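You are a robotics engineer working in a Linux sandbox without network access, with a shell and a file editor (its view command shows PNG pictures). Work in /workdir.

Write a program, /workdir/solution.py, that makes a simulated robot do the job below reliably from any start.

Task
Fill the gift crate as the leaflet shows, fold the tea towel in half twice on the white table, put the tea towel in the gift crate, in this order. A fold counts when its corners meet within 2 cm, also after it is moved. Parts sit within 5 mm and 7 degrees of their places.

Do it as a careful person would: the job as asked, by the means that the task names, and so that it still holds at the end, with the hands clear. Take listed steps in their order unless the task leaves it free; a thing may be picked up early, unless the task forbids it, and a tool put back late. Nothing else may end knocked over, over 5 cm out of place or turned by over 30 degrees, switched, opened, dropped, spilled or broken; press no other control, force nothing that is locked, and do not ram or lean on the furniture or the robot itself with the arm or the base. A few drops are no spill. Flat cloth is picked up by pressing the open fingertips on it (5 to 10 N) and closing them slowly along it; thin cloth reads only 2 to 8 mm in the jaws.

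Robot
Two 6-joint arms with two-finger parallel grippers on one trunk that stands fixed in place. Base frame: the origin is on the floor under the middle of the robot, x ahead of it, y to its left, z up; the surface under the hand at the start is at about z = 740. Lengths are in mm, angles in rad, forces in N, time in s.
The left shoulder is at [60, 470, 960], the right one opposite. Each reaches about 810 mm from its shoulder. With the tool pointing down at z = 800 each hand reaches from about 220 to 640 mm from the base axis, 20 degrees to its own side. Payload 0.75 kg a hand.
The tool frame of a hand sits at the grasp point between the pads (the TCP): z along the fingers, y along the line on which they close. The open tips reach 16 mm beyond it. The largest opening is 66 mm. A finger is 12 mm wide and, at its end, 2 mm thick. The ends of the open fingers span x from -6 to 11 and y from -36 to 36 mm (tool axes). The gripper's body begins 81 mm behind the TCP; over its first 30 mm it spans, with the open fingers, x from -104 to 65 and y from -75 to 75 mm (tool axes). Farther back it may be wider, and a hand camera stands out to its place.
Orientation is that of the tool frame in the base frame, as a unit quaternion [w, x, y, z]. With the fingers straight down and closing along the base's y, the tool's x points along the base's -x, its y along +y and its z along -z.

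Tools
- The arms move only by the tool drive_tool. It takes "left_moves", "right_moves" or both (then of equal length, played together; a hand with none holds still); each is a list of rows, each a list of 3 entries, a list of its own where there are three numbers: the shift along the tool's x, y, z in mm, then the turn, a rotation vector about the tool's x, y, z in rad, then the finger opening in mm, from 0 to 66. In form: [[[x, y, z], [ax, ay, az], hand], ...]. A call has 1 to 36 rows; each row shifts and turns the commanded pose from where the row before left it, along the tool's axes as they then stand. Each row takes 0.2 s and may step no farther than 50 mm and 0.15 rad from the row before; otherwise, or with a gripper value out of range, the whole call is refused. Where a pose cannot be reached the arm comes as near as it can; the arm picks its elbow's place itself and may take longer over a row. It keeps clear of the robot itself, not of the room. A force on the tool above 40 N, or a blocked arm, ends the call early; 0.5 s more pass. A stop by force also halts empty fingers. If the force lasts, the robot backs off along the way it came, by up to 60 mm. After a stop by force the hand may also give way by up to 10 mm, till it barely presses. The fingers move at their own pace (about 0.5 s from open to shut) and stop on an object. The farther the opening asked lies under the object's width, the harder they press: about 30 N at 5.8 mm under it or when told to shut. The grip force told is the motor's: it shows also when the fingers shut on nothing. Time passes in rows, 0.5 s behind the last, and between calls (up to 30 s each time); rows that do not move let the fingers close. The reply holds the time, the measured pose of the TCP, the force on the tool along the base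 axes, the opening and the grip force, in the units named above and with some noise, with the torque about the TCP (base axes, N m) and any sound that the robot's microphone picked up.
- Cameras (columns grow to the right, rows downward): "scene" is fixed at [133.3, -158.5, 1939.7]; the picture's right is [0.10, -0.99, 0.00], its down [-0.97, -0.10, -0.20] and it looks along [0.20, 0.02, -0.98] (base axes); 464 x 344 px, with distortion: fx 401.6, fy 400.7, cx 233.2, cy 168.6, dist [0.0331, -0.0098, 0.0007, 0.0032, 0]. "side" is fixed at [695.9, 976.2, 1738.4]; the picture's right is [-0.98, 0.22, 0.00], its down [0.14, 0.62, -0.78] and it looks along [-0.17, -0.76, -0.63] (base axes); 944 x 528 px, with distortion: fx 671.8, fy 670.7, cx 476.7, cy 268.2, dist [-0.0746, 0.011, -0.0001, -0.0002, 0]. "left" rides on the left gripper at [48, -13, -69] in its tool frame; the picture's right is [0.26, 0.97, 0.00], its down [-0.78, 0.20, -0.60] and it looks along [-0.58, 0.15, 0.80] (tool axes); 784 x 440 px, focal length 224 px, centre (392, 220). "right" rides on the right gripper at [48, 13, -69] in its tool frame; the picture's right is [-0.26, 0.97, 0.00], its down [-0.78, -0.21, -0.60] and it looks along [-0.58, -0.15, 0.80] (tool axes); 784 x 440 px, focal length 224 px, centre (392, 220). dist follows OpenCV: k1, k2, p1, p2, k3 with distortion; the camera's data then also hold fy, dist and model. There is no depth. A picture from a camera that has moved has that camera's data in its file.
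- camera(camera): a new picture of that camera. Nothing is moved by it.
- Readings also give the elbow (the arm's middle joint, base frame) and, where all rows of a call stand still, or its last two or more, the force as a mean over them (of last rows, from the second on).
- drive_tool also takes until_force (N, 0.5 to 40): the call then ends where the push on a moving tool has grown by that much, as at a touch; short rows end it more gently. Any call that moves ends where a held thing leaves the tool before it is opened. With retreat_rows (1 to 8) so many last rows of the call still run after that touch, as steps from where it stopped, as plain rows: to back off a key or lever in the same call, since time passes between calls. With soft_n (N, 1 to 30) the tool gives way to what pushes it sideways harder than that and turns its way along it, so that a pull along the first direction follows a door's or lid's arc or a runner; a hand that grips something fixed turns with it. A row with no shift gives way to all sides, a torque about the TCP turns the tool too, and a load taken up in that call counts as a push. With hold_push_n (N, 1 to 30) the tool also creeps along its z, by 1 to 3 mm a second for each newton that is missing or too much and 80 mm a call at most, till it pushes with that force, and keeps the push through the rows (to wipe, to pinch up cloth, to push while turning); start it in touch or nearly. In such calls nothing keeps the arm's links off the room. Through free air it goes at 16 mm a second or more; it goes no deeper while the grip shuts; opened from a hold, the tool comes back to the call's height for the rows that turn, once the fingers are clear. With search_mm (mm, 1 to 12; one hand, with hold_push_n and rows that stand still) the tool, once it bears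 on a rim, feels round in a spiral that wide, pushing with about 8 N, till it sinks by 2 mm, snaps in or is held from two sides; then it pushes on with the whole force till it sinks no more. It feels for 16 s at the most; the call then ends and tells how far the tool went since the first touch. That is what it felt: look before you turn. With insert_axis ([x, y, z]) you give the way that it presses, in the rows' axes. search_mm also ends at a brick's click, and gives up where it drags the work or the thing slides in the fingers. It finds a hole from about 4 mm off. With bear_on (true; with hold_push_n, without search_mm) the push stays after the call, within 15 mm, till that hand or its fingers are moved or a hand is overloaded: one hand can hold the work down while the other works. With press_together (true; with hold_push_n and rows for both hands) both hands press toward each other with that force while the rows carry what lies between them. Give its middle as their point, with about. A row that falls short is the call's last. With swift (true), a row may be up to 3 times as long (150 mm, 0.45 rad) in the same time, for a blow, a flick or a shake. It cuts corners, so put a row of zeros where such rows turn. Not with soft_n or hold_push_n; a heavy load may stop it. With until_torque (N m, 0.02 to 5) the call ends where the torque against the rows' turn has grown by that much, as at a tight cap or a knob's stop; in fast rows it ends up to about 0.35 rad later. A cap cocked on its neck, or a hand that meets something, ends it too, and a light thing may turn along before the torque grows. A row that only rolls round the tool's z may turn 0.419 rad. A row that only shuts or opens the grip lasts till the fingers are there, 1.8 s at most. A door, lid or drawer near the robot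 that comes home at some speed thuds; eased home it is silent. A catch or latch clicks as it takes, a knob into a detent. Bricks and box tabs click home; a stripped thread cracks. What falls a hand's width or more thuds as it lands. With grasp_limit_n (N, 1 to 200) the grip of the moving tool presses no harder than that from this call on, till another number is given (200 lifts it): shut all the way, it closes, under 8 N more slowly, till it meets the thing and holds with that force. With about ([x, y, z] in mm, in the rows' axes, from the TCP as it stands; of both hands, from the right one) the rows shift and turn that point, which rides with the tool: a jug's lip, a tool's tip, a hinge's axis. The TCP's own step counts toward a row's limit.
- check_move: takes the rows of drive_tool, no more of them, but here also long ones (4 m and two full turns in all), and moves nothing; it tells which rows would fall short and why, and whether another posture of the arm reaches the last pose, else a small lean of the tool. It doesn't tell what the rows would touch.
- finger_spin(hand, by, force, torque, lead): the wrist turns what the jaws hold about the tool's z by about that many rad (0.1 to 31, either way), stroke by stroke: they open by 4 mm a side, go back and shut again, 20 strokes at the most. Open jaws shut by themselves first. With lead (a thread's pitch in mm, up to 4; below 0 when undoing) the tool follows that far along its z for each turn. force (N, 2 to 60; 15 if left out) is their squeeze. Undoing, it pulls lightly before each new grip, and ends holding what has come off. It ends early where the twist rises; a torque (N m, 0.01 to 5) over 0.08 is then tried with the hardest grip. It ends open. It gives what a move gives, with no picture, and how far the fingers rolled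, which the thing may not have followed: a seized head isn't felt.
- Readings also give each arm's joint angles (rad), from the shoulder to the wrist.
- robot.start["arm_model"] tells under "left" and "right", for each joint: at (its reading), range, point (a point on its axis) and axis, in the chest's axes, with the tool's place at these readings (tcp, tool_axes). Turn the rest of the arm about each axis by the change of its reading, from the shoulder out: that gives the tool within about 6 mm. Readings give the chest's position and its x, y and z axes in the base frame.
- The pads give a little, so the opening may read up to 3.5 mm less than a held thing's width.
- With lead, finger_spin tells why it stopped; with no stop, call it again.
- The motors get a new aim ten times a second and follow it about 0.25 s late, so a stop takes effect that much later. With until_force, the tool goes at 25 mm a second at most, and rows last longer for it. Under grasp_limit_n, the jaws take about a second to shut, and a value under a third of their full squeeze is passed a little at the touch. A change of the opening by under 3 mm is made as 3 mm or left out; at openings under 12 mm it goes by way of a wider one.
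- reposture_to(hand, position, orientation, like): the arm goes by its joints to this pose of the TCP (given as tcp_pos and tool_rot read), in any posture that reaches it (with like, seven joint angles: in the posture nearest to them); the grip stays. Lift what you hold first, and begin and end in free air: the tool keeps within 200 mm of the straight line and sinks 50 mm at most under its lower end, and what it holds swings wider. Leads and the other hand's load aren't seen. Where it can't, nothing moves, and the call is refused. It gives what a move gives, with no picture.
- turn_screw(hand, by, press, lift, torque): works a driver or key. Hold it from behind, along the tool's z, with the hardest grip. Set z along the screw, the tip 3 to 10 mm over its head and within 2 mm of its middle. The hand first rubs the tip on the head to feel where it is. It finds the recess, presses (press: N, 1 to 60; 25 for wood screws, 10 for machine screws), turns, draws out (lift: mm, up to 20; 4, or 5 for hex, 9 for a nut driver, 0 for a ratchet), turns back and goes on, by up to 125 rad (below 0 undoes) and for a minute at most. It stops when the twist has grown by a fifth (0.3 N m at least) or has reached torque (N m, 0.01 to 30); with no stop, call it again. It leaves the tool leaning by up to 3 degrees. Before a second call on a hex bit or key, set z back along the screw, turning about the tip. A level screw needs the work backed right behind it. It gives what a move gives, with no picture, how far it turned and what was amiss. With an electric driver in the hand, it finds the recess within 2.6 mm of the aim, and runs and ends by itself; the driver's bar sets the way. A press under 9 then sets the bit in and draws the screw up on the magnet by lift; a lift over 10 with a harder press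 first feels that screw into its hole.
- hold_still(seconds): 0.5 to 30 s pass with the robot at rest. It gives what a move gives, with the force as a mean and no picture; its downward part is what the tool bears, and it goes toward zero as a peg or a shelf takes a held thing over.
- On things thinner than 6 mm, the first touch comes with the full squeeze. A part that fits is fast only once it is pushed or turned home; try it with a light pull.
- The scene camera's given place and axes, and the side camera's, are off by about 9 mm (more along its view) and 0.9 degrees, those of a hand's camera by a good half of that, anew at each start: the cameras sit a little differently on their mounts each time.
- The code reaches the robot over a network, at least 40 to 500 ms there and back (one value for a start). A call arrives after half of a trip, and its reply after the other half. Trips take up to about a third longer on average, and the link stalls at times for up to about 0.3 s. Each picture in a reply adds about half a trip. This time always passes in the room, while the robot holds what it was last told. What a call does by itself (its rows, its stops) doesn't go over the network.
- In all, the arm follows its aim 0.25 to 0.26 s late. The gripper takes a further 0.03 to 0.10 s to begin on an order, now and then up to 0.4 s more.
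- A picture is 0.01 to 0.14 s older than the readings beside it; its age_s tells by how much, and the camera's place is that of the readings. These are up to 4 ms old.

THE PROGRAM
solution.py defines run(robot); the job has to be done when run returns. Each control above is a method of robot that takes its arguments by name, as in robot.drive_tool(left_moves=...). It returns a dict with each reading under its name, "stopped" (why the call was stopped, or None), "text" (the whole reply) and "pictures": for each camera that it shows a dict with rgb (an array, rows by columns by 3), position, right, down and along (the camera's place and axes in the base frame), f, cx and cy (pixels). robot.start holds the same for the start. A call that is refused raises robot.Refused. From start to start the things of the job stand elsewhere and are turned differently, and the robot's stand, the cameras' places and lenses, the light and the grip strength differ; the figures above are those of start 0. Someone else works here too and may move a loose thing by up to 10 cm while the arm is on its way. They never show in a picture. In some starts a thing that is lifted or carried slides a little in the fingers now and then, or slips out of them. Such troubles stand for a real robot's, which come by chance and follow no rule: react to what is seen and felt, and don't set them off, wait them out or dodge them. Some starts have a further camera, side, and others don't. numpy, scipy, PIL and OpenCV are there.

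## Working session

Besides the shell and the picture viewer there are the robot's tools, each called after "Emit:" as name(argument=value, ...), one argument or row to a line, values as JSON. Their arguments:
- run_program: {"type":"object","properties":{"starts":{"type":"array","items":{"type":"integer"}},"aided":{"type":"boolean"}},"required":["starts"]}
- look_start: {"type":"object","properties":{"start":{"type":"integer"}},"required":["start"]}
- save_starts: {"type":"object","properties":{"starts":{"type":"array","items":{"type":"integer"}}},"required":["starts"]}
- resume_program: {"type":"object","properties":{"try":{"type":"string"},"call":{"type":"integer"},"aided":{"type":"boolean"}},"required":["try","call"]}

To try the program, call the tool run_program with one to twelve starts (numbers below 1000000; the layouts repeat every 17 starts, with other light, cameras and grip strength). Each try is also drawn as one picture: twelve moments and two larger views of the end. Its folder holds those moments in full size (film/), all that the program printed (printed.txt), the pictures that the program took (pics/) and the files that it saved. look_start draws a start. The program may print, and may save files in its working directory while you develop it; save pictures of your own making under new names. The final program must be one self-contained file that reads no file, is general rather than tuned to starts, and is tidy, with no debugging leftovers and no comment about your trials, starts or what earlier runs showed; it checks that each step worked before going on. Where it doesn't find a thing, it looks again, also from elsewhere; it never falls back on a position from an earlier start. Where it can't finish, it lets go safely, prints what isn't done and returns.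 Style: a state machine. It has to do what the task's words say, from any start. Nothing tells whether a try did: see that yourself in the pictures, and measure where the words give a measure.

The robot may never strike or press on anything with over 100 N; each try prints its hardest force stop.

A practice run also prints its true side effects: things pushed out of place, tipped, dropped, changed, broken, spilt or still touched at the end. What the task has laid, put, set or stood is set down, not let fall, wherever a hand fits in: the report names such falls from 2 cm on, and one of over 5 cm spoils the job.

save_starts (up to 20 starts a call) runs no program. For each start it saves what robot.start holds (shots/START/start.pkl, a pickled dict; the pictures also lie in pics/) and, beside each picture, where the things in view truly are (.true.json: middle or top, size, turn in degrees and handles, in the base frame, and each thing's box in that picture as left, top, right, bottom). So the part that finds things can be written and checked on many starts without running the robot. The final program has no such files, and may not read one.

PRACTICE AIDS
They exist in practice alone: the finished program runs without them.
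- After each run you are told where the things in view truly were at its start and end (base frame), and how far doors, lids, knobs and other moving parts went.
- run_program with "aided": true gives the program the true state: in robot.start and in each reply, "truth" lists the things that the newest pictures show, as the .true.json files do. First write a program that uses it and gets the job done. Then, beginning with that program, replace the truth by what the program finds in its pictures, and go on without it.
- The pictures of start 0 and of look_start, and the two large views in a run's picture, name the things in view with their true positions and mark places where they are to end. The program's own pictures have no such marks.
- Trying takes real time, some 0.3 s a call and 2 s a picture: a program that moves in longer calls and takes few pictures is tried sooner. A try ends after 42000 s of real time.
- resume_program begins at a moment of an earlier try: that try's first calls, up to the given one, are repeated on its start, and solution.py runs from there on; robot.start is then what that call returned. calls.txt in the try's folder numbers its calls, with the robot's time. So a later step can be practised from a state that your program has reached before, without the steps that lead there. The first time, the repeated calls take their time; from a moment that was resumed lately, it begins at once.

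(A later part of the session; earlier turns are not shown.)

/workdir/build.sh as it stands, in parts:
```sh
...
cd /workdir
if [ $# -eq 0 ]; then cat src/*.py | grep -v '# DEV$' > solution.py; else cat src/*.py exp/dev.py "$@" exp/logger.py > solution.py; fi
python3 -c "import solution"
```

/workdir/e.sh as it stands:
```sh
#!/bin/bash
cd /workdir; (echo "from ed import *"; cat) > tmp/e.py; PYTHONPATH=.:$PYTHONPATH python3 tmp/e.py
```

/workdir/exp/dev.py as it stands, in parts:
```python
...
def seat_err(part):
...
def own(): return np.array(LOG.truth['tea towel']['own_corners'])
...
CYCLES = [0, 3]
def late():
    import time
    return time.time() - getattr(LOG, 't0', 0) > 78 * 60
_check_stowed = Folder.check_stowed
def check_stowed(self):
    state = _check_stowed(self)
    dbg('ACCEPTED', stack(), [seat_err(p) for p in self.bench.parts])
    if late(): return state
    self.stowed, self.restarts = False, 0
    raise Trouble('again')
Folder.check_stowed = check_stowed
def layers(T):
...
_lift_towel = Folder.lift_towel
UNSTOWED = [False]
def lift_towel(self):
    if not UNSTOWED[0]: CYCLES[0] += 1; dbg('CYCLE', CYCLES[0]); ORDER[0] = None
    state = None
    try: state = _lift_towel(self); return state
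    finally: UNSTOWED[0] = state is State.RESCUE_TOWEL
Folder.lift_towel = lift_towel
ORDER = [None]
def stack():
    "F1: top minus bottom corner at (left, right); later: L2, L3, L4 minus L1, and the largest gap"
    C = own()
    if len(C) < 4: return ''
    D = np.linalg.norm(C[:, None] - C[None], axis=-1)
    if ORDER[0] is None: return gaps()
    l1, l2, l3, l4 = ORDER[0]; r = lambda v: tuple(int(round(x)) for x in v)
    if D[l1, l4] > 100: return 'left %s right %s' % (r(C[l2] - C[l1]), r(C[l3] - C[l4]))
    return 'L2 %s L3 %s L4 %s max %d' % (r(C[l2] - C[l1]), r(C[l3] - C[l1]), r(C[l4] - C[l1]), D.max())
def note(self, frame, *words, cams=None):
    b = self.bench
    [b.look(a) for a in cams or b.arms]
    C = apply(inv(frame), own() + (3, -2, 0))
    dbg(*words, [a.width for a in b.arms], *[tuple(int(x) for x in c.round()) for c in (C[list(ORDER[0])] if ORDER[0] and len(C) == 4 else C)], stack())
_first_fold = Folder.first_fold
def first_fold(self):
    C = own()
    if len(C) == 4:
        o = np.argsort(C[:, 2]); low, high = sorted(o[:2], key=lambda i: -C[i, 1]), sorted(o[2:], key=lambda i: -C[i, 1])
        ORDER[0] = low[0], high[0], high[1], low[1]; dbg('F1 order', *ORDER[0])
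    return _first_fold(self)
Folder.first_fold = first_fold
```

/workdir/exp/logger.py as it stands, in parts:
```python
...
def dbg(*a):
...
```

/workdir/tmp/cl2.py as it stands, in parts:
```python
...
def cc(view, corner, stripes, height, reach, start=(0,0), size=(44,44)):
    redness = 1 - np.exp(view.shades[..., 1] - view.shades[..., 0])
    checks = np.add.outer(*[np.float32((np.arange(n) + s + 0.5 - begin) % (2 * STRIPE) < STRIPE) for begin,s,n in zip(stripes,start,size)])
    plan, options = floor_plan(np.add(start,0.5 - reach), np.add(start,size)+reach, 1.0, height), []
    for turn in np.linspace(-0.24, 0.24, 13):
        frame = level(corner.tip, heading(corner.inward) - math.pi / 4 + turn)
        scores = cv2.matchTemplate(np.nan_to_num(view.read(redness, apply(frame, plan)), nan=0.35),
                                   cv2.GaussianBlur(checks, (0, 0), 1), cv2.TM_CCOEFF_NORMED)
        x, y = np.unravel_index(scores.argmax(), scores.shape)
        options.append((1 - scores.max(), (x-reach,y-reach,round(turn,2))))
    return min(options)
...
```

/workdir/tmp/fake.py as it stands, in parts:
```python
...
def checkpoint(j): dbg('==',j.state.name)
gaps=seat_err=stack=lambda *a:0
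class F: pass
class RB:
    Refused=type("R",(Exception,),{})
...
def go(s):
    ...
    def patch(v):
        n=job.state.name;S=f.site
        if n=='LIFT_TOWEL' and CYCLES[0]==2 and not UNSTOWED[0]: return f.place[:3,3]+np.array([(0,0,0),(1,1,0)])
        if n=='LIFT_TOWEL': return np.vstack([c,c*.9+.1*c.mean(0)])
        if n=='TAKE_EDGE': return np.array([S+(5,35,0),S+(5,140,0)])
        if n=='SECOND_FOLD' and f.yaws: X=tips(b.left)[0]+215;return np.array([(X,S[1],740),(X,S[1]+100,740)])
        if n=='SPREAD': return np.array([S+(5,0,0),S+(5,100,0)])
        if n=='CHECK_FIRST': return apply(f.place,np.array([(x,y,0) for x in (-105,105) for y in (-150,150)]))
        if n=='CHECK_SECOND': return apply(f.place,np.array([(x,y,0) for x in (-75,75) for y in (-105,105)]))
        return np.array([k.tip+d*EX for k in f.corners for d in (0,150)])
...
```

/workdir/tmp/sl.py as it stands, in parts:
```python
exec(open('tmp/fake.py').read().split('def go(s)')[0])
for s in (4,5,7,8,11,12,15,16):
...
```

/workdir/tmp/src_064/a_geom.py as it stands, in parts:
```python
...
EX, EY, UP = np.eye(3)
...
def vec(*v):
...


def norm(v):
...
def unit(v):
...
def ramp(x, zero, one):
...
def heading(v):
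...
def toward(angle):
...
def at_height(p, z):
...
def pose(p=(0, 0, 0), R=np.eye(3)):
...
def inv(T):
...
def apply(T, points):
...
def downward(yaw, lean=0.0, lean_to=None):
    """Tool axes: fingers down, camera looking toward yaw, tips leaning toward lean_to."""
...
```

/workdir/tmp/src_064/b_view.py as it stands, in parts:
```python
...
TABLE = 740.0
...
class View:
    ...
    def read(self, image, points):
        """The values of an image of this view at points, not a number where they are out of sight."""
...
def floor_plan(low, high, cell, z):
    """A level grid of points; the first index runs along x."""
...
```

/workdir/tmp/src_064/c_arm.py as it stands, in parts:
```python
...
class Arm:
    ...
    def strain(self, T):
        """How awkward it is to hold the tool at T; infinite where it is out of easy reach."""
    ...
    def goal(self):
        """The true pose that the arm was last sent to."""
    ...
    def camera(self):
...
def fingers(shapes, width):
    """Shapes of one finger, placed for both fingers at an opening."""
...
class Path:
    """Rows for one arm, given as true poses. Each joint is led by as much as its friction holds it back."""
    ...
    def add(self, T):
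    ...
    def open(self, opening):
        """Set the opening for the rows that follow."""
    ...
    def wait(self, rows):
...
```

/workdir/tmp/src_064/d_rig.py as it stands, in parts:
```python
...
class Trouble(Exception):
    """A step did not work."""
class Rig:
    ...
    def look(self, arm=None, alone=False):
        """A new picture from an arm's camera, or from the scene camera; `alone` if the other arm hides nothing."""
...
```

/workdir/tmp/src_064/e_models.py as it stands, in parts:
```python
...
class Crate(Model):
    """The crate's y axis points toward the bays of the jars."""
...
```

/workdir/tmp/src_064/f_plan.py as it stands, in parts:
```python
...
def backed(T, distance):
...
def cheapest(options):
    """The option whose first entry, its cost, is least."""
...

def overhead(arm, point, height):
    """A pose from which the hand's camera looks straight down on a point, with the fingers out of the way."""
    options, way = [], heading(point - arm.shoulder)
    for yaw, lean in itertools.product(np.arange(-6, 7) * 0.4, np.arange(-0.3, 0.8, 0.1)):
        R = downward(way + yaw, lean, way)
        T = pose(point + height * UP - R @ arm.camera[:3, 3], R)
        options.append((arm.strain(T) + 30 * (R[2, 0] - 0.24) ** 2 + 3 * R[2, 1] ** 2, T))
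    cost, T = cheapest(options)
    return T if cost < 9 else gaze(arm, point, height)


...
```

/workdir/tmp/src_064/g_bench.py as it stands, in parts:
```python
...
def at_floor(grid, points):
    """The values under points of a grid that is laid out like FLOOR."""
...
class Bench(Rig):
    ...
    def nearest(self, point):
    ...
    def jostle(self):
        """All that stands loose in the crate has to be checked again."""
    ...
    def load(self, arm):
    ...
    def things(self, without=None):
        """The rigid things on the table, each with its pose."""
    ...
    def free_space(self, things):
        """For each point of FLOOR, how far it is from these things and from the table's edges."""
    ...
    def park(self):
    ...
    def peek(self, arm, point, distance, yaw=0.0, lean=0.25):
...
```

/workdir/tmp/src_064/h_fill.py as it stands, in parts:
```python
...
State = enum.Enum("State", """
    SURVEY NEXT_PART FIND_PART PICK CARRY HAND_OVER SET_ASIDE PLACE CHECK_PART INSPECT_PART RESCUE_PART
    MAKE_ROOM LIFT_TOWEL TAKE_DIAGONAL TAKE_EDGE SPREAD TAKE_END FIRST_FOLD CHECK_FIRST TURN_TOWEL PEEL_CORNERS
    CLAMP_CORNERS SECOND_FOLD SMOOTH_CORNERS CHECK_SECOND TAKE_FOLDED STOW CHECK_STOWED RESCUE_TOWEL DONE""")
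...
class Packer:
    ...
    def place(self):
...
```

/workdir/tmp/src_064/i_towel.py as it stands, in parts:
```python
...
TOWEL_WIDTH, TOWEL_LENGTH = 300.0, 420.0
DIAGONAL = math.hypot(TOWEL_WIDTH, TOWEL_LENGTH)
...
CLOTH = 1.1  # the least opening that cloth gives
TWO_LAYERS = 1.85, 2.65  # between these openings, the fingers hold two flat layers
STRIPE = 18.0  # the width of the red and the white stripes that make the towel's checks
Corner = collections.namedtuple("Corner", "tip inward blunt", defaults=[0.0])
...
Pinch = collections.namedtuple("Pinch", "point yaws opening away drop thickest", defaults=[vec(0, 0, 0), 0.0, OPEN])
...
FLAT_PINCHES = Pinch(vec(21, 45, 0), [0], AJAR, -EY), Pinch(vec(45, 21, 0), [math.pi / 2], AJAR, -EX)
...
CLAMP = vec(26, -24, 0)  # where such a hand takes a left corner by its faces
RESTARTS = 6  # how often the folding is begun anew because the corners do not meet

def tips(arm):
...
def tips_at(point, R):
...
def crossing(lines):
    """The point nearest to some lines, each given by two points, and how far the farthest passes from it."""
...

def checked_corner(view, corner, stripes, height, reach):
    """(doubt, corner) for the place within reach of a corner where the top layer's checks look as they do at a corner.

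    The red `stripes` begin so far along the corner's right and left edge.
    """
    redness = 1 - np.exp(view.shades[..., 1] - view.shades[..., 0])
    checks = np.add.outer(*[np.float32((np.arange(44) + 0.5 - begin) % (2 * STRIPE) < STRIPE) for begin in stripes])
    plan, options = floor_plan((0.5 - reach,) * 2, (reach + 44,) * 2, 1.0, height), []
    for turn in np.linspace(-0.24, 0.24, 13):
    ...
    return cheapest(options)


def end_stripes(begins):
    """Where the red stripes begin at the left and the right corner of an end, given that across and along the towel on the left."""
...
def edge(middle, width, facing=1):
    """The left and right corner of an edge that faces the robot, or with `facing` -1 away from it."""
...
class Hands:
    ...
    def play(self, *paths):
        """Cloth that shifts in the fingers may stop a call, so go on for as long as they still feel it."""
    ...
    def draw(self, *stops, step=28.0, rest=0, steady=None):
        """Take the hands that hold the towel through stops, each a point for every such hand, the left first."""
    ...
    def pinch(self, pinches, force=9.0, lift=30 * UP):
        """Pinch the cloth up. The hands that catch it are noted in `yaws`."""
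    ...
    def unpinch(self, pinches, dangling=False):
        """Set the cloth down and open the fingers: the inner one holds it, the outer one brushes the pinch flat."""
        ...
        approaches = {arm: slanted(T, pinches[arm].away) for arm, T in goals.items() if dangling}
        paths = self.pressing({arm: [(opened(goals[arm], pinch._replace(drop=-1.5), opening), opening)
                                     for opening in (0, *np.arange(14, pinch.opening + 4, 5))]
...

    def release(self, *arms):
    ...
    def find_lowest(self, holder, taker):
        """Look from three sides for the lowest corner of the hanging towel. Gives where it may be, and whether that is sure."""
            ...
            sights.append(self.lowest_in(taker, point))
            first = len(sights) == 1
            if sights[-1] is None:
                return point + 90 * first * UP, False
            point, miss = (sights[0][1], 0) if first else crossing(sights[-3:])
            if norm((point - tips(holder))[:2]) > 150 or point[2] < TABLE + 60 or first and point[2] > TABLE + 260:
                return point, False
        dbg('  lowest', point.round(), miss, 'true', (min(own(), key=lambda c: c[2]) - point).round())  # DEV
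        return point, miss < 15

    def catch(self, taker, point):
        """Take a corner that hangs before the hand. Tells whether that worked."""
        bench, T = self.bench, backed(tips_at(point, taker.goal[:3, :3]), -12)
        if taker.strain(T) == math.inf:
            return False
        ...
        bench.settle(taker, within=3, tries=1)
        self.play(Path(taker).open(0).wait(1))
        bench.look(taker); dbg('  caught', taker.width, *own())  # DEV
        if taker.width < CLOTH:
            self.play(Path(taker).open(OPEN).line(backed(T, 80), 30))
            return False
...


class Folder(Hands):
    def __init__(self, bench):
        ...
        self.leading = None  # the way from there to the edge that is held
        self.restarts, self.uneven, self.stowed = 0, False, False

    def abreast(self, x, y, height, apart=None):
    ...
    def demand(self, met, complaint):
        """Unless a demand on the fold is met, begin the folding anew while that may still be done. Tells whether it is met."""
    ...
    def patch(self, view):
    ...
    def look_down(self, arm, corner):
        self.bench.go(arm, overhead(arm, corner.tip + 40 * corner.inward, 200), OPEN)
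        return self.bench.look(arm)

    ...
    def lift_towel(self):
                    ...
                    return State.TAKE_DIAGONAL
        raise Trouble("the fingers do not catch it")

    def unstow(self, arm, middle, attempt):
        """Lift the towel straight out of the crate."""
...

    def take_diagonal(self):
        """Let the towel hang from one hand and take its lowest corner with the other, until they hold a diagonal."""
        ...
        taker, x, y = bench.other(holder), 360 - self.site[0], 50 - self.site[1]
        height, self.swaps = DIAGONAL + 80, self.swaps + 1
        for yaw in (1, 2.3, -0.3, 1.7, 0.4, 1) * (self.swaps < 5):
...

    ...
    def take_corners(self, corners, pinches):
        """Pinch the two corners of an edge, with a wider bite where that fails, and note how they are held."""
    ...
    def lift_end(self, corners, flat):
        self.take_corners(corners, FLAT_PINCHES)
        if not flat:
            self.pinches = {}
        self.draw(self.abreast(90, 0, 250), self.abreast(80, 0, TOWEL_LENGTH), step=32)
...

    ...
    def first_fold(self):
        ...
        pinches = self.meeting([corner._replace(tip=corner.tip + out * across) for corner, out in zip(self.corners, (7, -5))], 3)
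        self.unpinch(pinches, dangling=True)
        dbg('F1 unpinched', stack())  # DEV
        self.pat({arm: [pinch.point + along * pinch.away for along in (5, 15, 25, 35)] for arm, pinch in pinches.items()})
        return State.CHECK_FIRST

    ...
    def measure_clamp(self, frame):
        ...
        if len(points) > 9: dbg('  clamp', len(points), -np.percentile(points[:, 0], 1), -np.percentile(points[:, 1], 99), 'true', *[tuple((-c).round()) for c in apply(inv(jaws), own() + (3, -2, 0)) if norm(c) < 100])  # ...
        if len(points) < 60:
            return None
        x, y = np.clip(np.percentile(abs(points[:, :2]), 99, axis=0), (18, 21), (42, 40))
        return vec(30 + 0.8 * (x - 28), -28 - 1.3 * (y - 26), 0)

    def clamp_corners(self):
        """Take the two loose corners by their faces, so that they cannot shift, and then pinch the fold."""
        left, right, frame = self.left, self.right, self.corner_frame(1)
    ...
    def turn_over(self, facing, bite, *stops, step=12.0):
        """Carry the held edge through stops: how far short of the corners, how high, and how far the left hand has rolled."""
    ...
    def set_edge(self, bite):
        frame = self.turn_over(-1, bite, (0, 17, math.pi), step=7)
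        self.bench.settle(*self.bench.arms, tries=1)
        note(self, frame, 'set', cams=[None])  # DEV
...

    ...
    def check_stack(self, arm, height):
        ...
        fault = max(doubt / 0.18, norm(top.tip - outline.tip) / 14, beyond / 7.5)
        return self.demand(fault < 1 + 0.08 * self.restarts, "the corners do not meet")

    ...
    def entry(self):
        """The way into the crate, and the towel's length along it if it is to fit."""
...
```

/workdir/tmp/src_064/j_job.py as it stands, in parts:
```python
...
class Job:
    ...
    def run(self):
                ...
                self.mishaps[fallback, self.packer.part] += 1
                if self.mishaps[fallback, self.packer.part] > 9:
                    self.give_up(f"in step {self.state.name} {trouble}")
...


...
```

```bash
cd /workdir; grep -n "overhead" src/*.py | cut -c1-160
./e.sh <<'E'
sub('i_towel', "pinch._replace(drop=-1.5)", "pinch._replace(drop=-1.0)")
sub('i_towel', "RESTARTS = 6 ", "RESTARTS = 8 ")
sub('i_towel', "TWO_LAYERS = 1.85", "TOP_LAYER = 2.15  # below this opening, a pinch has caught a single layer\nTWO_LAYERS = 1.85")
sub('i_towel', "def checked_corner(view, corner, stripes, height, reach):", "def checked_corner(view, corner, stripes, height, reach, low=(0, 0), high=(44, 44)):")
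sub('i_towel', "right and left edge.\n", "right and left edge. The checks from `low` to `high` count.\n")
cut('i_towel', "    checks = np.add.outer(", "    for turn in np.linspace(-0.24", '''    checks = np.add.outer(*[np.float32((np.arange(*span) + 0.5 - begin) % (2 * STRIPE) < STRIPE)
                            for begin, *span in zip(stripes, low, high)])
    plan, options = floor_plan(np.add(low, 0.5 - reach), np.add(high, reach), 1.0, height), []
''')
cut('i_towel', "            first = len(sights) == 1\n", "        dbg('  lowest'", '''            first = len(sights) == 1
            if sights[-1] is not None:
                point, miss = (sights[0][1], 0) if first else crossing(sights[-3:])
            if sights[-1] is None or norm((point - tips(holder))[:2]) > 150:  # it hangs above the view; the leaflet has checks too
                return at_height(point, TABLE + 320), False
            if point[2] < TABLE + 60 or first and point[2] > TABLE + 260:
                return point, False
''')
cut('i_towel', "    def catch(self, taker, point):", "        if taker.strain(T) == math.inf:", '''    def catch(self, taker, point, depth):
        """Take a corner that hangs before the hand, so deep between the fingers. Tells whether that worked."""
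        bench, T = self.bench, backed(tips_at(point, taker.goal[:3, :3]), -depth)
''')
sub('i_towel', '''        self.play(Path(taker).open(0).wait(1))
        bench.look(taker)''', '''        self.play(Path(taker).open(0).wait(1))
        if taker.width > 5:  # fingers that a crease has held back shut fully only on a new order
            self.play(Path(taker).open(4).wait(1).open(0).wait(1))
        bench.look(taker)''')
sub('i_towel', "        self.restarts, self.uneven, self.stowed = 0, False, False\n", "        self.restarts, self.folded, self.uneven, self.stowed = 0, False, False, False\n")
cut('i_towel', "    def lift_towel(self):", "    def take_diagonal(self):", '''    def lift_towel(self):
        """Take the heap by the part that sticks out most."""
        bench = self.bench
        bench.park()
        middle = self.patch(bench.look()).mean(0)
        arm = bench.nearest(middle)
        self.swaps, self.flips, self.hangs, self.refolds, self.pinches = 0, 0, 0, 0, {}
        for attempt in range(4):
            points = self.patch(bench.peek(arm, middle - 30 * EX, 330, lean=0.05))
            middle = points.mean(0)
            bench.heap = []
            in_crate = abs(apply(inv(bench.crate), middle)[:2]).max() < Crate.INNER
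            if in_crate or self.folded:
                self.pinch_top(arm, points, in_crate, attempt)
            else:
                room = at_floor(bench.free_space(bench.things()), points)
                end = points[np.argmax(np.linalg.norm(points - middle, axis=1) + 3 * np.minimum(room, 25)
                                       - 0.3 * np.linalg.norm(points - arm.shoulder, axis=1))]
                inward = unit(points[np.linalg.norm(points - end, axis=1) < 50].mean(0) - end)
                self.pinch({arm: Pinch(at_height(end, TABLE) + (26 + 8 * attempt) * inward, range(6), 40 + 8 * attempt)},
                           4 + 2 * attempt)
            if self.yaws:
                self.folded = False
                if in_crate:
                    self.draw([at_height(middle, TABLE + 360)], [vec(380, middle[1] + 60, TABLE + 560)], step=16)
                else:
                    self.draw([at_height(middle, TABLE + 220)], step=35)
                return State.TAKE_DIAGONAL
        raise Trouble("the fingers do not catch it")

    def pinch_top(self, arm, points, in_crate, attempt):
        """Try to pinch the folded towel's top layer alone, so that it falls open when it is lifted."""
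        middle, crate = points.mean(0), self.bench.crate
        along = np.linalg.svd(points - middle, full_matrices=False)[2][0]
        point = at_height(middle + (50, -50, 0, 25)[attempt] * along, TABLE)
        if in_crate:
            self.bench.jostle()
            point = apply(crate, np.clip(apply(inv(crate), point), (-70, -70, Crate.FLOOR + 4), (70, 15, Crate.FLOOR + 4)))
        with contextlib.suppress(Trouble):
            self.pinch({arm: Pinch(point, range(6), (40, 40, 44, 56)[attempt])}, 6 + attempt)
        if self.yaws and arm.width > TOP_LAYER and attempt < 2:
            self.release(arm)

''')
cut('i_towel', "        height, self.swaps = DIAGONAL + 80", "        else:\n            raise Trouble(\"the fingers do not catch it\")\n        self.draw(self.abreast(x, y, 330", '''        height, misses, self.swaps = DIAGONAL + 80, 0, self.swaps + 1
        for yaw in (1, 2.3, -0.3, 1.7, 0.4, 1, 2.3) * (self.swaps < 8):
            self.yaws[holder] = -holder.outward * yaw
            self.draw([self.site + (x, y, height)], step=35, rest=3)
            lowest, sure = self.find_lowest(holder, taker)
            if sure and self.catch(taker, lowest - 4 * misses * UP, 12 + 8 * misses):
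                break
            dbg('  missed', lowest.round(), sure, *own())  # DEV
            misses = min(misses + sure, 2)
            height = np.clip(height + np.clip(TABLE + 170 - lowest[2], -150, 130), 330, DIAGONAL + 80)
''')
sub('i_towel', "        self.unpinch(pinches, dangling=True)\n", "        self.unpinch(pinches, dangling=True)\n        self.folded = True\n")
sub('i_towel', "        self.take_corners(corners, FLAT_PINCHES)\n", "        self.take_corners(corners, FLAT_PINCHES)\n        self.folded = False\n")
sub('i_towel', '''        if len(points) < 60:
            return None
''', '''        if len(points) < 60:
            return None
        corner = Corner(apply(frame, (-3, 6, 0)), frame[:3, :3] @ unit((1, -1, 0)))
        doubt, _ = checked_corner(view, corner, end_stripes(self.stripes)[1], 14, 12, (32, 10), (72, 74))
        dbg('FLAP', doubt)  # DEV
        self.demand(doubt < 0.35, "the upper corner is folded back")
''')
sub('i_towel', '''        frame = self.turn_over(-1, bite, (0, 17, math.pi), step=7)
''', '''        crosswise = self.entry()[1] < TOWEL_LENGTH / 2  # then the upper layers will creep back on the crate's rim
        frame = self.turn_over(-1, bite, (-4 * crosswise, 17, math.pi), step=7)
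''')
sub('i_towel', "fault < 1 + 0.08 * self.restarts", "fault < 1 + 0.05 * self.restarts")
sub('i_towel', "overhead(arm, corner.tip + 40 * corner.inward, 200)", "overhead(arm, corner.tip + 30 * corner.inward, 200)")
sub('j_job', "self.packer.part] > 9:", "self.packer.part] > (9 if self.packer.part else 14):")
cut('f_plan', "def overhead(", "    cost, T = cheapest(options)\n    return T if cost < 9 else gaze", '''def overhead(arm, point, height):
    """A pose from which the hand's camera looks down on a point, as straight as it can with the fingers out of the way."""
    options, way = [], heading(point - arm.shoulder)
    for short, yaw, lean in itertools.product((0, 30, 60), np.arange(-6, 7) * 0.4, np.arange(-0.3, 0.8, 0.1)):
        R, sight = downward(way + yaw, lean, way), short * toward(way) - height * UP
        T, (x, y, _) = pose(point - sight - R @ arm.camera[:3, 3], R), unit(sight) @ R
        options.append((arm.strain(T) + short / 20 + 30 * (x + 0.24) ** 2 + 3 * y ** 2 + 6 * ramp(abs(y), 0.3, 0.6), T))
''')
cut('exp/dev.py', "def check_stowed(self):", "Folder.check_stowed = check_stowed", '''def check_stowed(self):
    state = _check_stowed(self)
    dbg('ACCEPTED', stack(), [seat_err(p) for p in self.bench.parts])
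    if late(AGAIN): return state
    self.stowed, self.restarts = False, 0
    raise Trouble('again')
''')
cut('exp/dev.py', "def late():", "_check_stowed = ", '''AGAIN = 50
def late(minutes=85):
    import time
    return time.time() - getattr(LOG, 't0', 0) > minutes * 60
''')
cut('exp/dev.py', "    if not UNSTOWED[0]: CYCLES[0] += 1", "Folder.lift_towel = lift_towel", '''    CYCLES[0] += 1; dbg('CYCLE', CYCLES[0]); ORDER[0] = None
    return _lift_towel(self)
''')
E
cat exp/full.py | head -60; cat build.sh
```

```text
src/f_plan.py:203:def overhead(arm, point, height):
src/h_fill.py:497:            poses = [overhead(arm, place + y * EY, 235) for y in (50, -50, 0)]
src/i_towel.py:472:        self.bench.go(arm, overhead(arm, corner.tip + 40 * corner.inward, 200), OPEN)

_give_up = Job.give_up
def run(robot):
    def go():
        job = Job(robot)
        def give_up(reason):
            dbg('GIVE UP', reason)
            p = job.packer.part
            if p is None or job.state is State.SURVEY: return _give_up(job, reason)
            with contextlib.suppress(Trouble):
                if p.arm: job.packer.put_away(p)
            p.arm, p.packed, p.checked, job.state = None, True, True, State.NEXT_PART; job.run()
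        job.give_up = give_up
        job.run()
    guarded(go)
#!/bin/bash
# build.sh -> final solution (drops lines marked "# DEV"); build.sh exp/a.py ... -> dev build with logger
cd /workdir
if [ $# -eq 0 ]; then cat src/*.py | grep -v '# DEV$' > solution.py; else cat src/*.py exp/dev.py "$@" exp/logger.py > solution.py; fi
python3 -c "import solution"
```

```bash
cd /workdir; sed -n 488,512p src/h_fill.py; python - <<'E'
s=open('tmp/fake.py').read()
s=s.replace("gaps=seat_err=stack=lambda *a:0\n","gaps=seat_err=stack=lambda *a:0\nlate=lambda *a:CYCLES[0]>=2\n")
s=s.replace("return f.place[:3,3]+np.array([(0,0,0),(1,1,0)])","return apply(f.place,np.array([(0,-50,0),(0,50,0)]))")
open('tmp/fake.py','w').write(s)
E
cat > tmp/ov2.py <<'E'
exec(open('exp/v2.py').read())
class RB:
    Refused=Exception
r=RB();r.start,th=load(0);dbg=lambda *a:0;b=Bench(r)
for arm,pts,h in ((b.left,[(470,-25),(470,20),(470,60),(520,30),(360,10),(380,140)],200),(b.right,[(470,-250),(330,-300),(380,-130),(600,-400),(560,-200)],200),(b.right,[(470,-250),(330,-300),(600,-300),(560,-200),(620,-500)],235)):
    for p in pts:
        p=vec(*p,740);T=overhead(arm,p,h);e=apply(T,arm.camera[:3,3]);print(arm.side,p,(e-p).round(),(unit(p-e)@T[:3,:3]).round(2),round(arm.strain(T),1))
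E
python tmp/ov2.py; ./build.sh exp/full.py; (SHOW=CYCLE python tmp/fake.py -t -2 0 1 2 3 4 5 6 7 8 > tmp/f1.txt 2>&1 &  SHOW=CYCLE python tmp/fake.py -t -2 9 10 11 12 13 14 15 16 > tmp/f2.txt 2>&1; wait); cat tmp/f1.txt tmp/f2.txt | cut -c1-200
```

```text
        return State.NEXT_PART

    def inspect_part(self):
        """Look at a packed part from above. Unless it sits in its place, it is taken up again."""
        bench, part, arm, views, sightings = self.bench, self.part, self.right, [], []
        part.packed = True
        bench.make_way(self.left, bench.crate @ part.home, 450)
        place = (bench.crate @ part.home)[:3, 3]
        if part.model in JARS.values():
            poses = [overhead(arm, place + y * EY, 235) for y in (50, -50, 0)]
        else:
            poses = [gaze(arm, place, 230 + part.model.high[2], yaw, lean) for yaw, lean in ((-0.7, 0.4), (0.7, 0.4), (0, 0.1))]
        for T in poses:
            bench.go(arm, T, OPEN)
            views.append(bench.look_at_crate(arm))
            if len(views) > 1:
                sightings.append(self.sighting(part, views))
                part.checked = sightings[-1][0] < 0.52 and self.seated(part, sightings[-1][1])
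                if part.checked:
                    return State.NEXT_PART
        part.last = part.pose = bench.resting(part.model, cheapest(sightings)[1])
        part.packed, part.retries = False, part.retries + 1
        dbg('NOT SEATED')  # DEV
        if part.retries > 3:
            raise Trouble("it does not sit in its place")
left [470. -25. 740.] [  0.   0. 200.] [-0.29  0.26  0.92] 1.4
left [470.  20. 740.] [  0.   0. 200.] [-0.29  0.26  0.92] 0.5
left [470.  60. 740.] [  0.   0. 200.] [-0.22  0.2   0.96] 0.4
left [520.  30. 740.] [  0.   0. 200.] [-0.29  0.26  0.92] 1.1
left [360.  10. 740.] [  0.   0. 200.] [-0.22 -0.2   0.96] 0.3
left [380. 140. 740.] [  0.   0. 200.] [-0.18 -0.08  0.98] 0.1
right [ 470. -250.  740.] [  0.   0. 200.] [-0.18  0.08  0.98] 0.2
right [ 330. -300.  740.] [  0.   0. 200.] [-0.2   0.    0.98] 0.0
right [ 380. -130.  740.] [  0.   0. 200.] [-0.18  0.08  0.98] 0.3
right [ 600. -400.  740.] [  0.   0. 200.] [-0.22  0.2   0.96] 0.3
right [ 560. -200.  740.] [  0.   0. 200.] [-0.22  0.2   0.96] 0.4
right [ 470. -250.  740.] [  0.   0. 235.] [-0.22  0.2   0.96] 0.3
right [ 330. -300.  740.] [  0.   0. 235.] [-0.2   0.    0.98] 0.0
right [ 600. -300.  740.] [  0.   0. 235.] [-0.22 -0.2   0.96] 0.4
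right [ 560. -200.  740.] [  0.   0. 235.] [-0.22 -0.2   0.96] 0.4
right [ 620. -500.  740.] [  0.   0. 235.] [-0.22  0.2   0.96] 0.4
   CYCLE 1
   TROUBLE CHECK_STOWED again [('check_stowed', 97)]
   CYCLE 2
The crate is filled, and the folded towel lies in it.
0 DONE sim 708 cpu 19
   slide [   0.   -140.78    0.  ] -93.0 None
   HIT MAKE_ROOM -4 None
   slide [0. 4. 0.] -93.0 None
   CYCLE 1
   TROUBLE CHECK_STOWED again [('check_stowed', 97)]
   CYCLE 2
The crate is filled, and the folded towel lies in it.
1 DONE sim 756 cpu 20
   slide [  0.   -50.56   0.  ] -92.0 None
   HIT MAKE_ROOM -4 None
   slide [-0.  4.  0.] -92.0 None
   CYCLE 1
   TROUBLE CHECK_STOWED again [('check_stowed', 97)]
   CYCLE 2
The crate is filled, and the folded towel lies in it.
2 DONE sim 746 cpu 21
   CYCLE 1
   TROUBLE CHECK_STOWED again [('check_stowed', 97)]
   CYCLE 2
The crate is filled, and the folded towel lies in it.
3 DONE sim 747 cpu 20
   slide [   0.   -104.78    0.  ] 93.0 None
   HIT MAKE_ROOM -4 None
   slide [0. 4. 0.] 93.0 None
   CYCLE 1
   TROUBLE CHECK_STOWED again [('check_stowed', 97)]
   CYCLE 2
The crate is filled, and the folded towel lies in it.
4 DONE sim 745 cpu 20
   slide [   0.   -192.17    0.  ] -174.0 None
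   HIT MAKE_ROOM -5 None
   slide [0. 4. 0.] -174.0 None
   CYCLE 1
   TROUBLE CHECK_STOWED again [('check_stowed', 97)]
   CYCLE 2
The crate is filled, and the folded towel lies in it.
5 DONE sim 791 cpu 21
   CYCLE 1
   TROUBLE CHECK_STOWED again [('check_stowed', 97)]
   CYCLE 2
The crate is filled, and the folded towel lies in it.
6 DONE sim 745 cpu 19
   slide [   0.   -211.17    0.  ] -6.0 None
   HIT MAKE_ROOM -4 None
   slide [0. 4. 0.] -6.0 None
   CYCLE 1
   TROUBLE CHECK_STOWED again [('check_stowed', 97)]
   CYCLE 2
The crate is filled, and the folded towel lies in it.
7 DONE sim 807 cpu 20
   slide [  0.   -69.75   0.  ] -102.0 None
   HIT MAKE_ROOM -4 None
   slide [0. 4. 0.] -102.0 None
   CYCLE 1
   TROUBLE CHECK_STOWED again [('check_stowed', 97)]
   CYCLE 2
The crate is filled, and the folded towel lies in it.
8 DONE sim 754 cpu 18
   CYCLE 1
   TROUBLE CHECK_STOWED again [('check_stowed', 97)]
   CYCLE 2
The crate is filled, and the folded towel lies in it.
9 DONE sim 704 cpu 18
   CYCLE 1
   TROUBLE CHECK_STOWED again [('check_stowed', 97)]
   CYCLE 2
The crate is filled, and the folded towel lies in it.
10 DONE sim 707 cpu 18
   slide [   0.   -175.56    0.  ] 88.0 None
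   HIT MAKE_ROOM -4 None
   slide [0. 4. 0.] 88.0 None
   CYCLE 1
   TROUBLE CHECK_STOWED again [('check_stowed', 97)]
   CYCLE 2
The crate is filled, and the folded towel lies in it.
11 DONE sim 755 cpu 19
   slide [   0.   -115.95    0.  ] 86.0 None
   HIT MAKE_ROOM -4 None
   slide [-0.  4.  0.] 86.0 None
   CYCLE 1
   TROUBLE CHECK_STOWED again [('check_stowed', 97)]
   CYCLE 2
The crate is filled, and the folded towel lies in it.
12 DONE sim 746 cpu 19
   CYCLE 1
   TROUBLE CHECK_STOWED again [('check_stowed', 97)]
   CYCLE 2
The crate is filled, and the folded towel lies in it.
13 DONE sim 714 cpu 20
   CYCLE 1
   TROUBLE CHECK_STOWED again [('check_stowed', 97)]
   CYCLE 2
The crate is filled, and the folded towel lies in it.
14 DONE sim 700 cpu 19
   slide [   0.   -214.07    0.  ] 10.0 None
   HIT MAKE_ROOM -4 None
   slide [0. 4. 0.] 10.0 None
   CYCLE 1
   TROUBLE CHECK_STOWED again [('check_stowed', 97)]
   CYCLE 2
The crate is filled, and the folded towel lies in it.
15 DONE sim 805 cpu 21
   slide [   0.  -110.3    0. ] -91.0 None
   HIT MAKE_ROOM -4 None
   slide [0. 4. 0.] -91.0 None
   CYCLE 1
   TROUBLE CHECK_STOWED again [('check_stowed', 97)]
   CYCLE 2
The crate is filled, and the folded towel lies in it.
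16 DONE sim 756 cpu 20
```

```bash
cd /workdir; ./build.sh exp/full.py; cp -r src tmp/src_065
```

```text
(no output)
```

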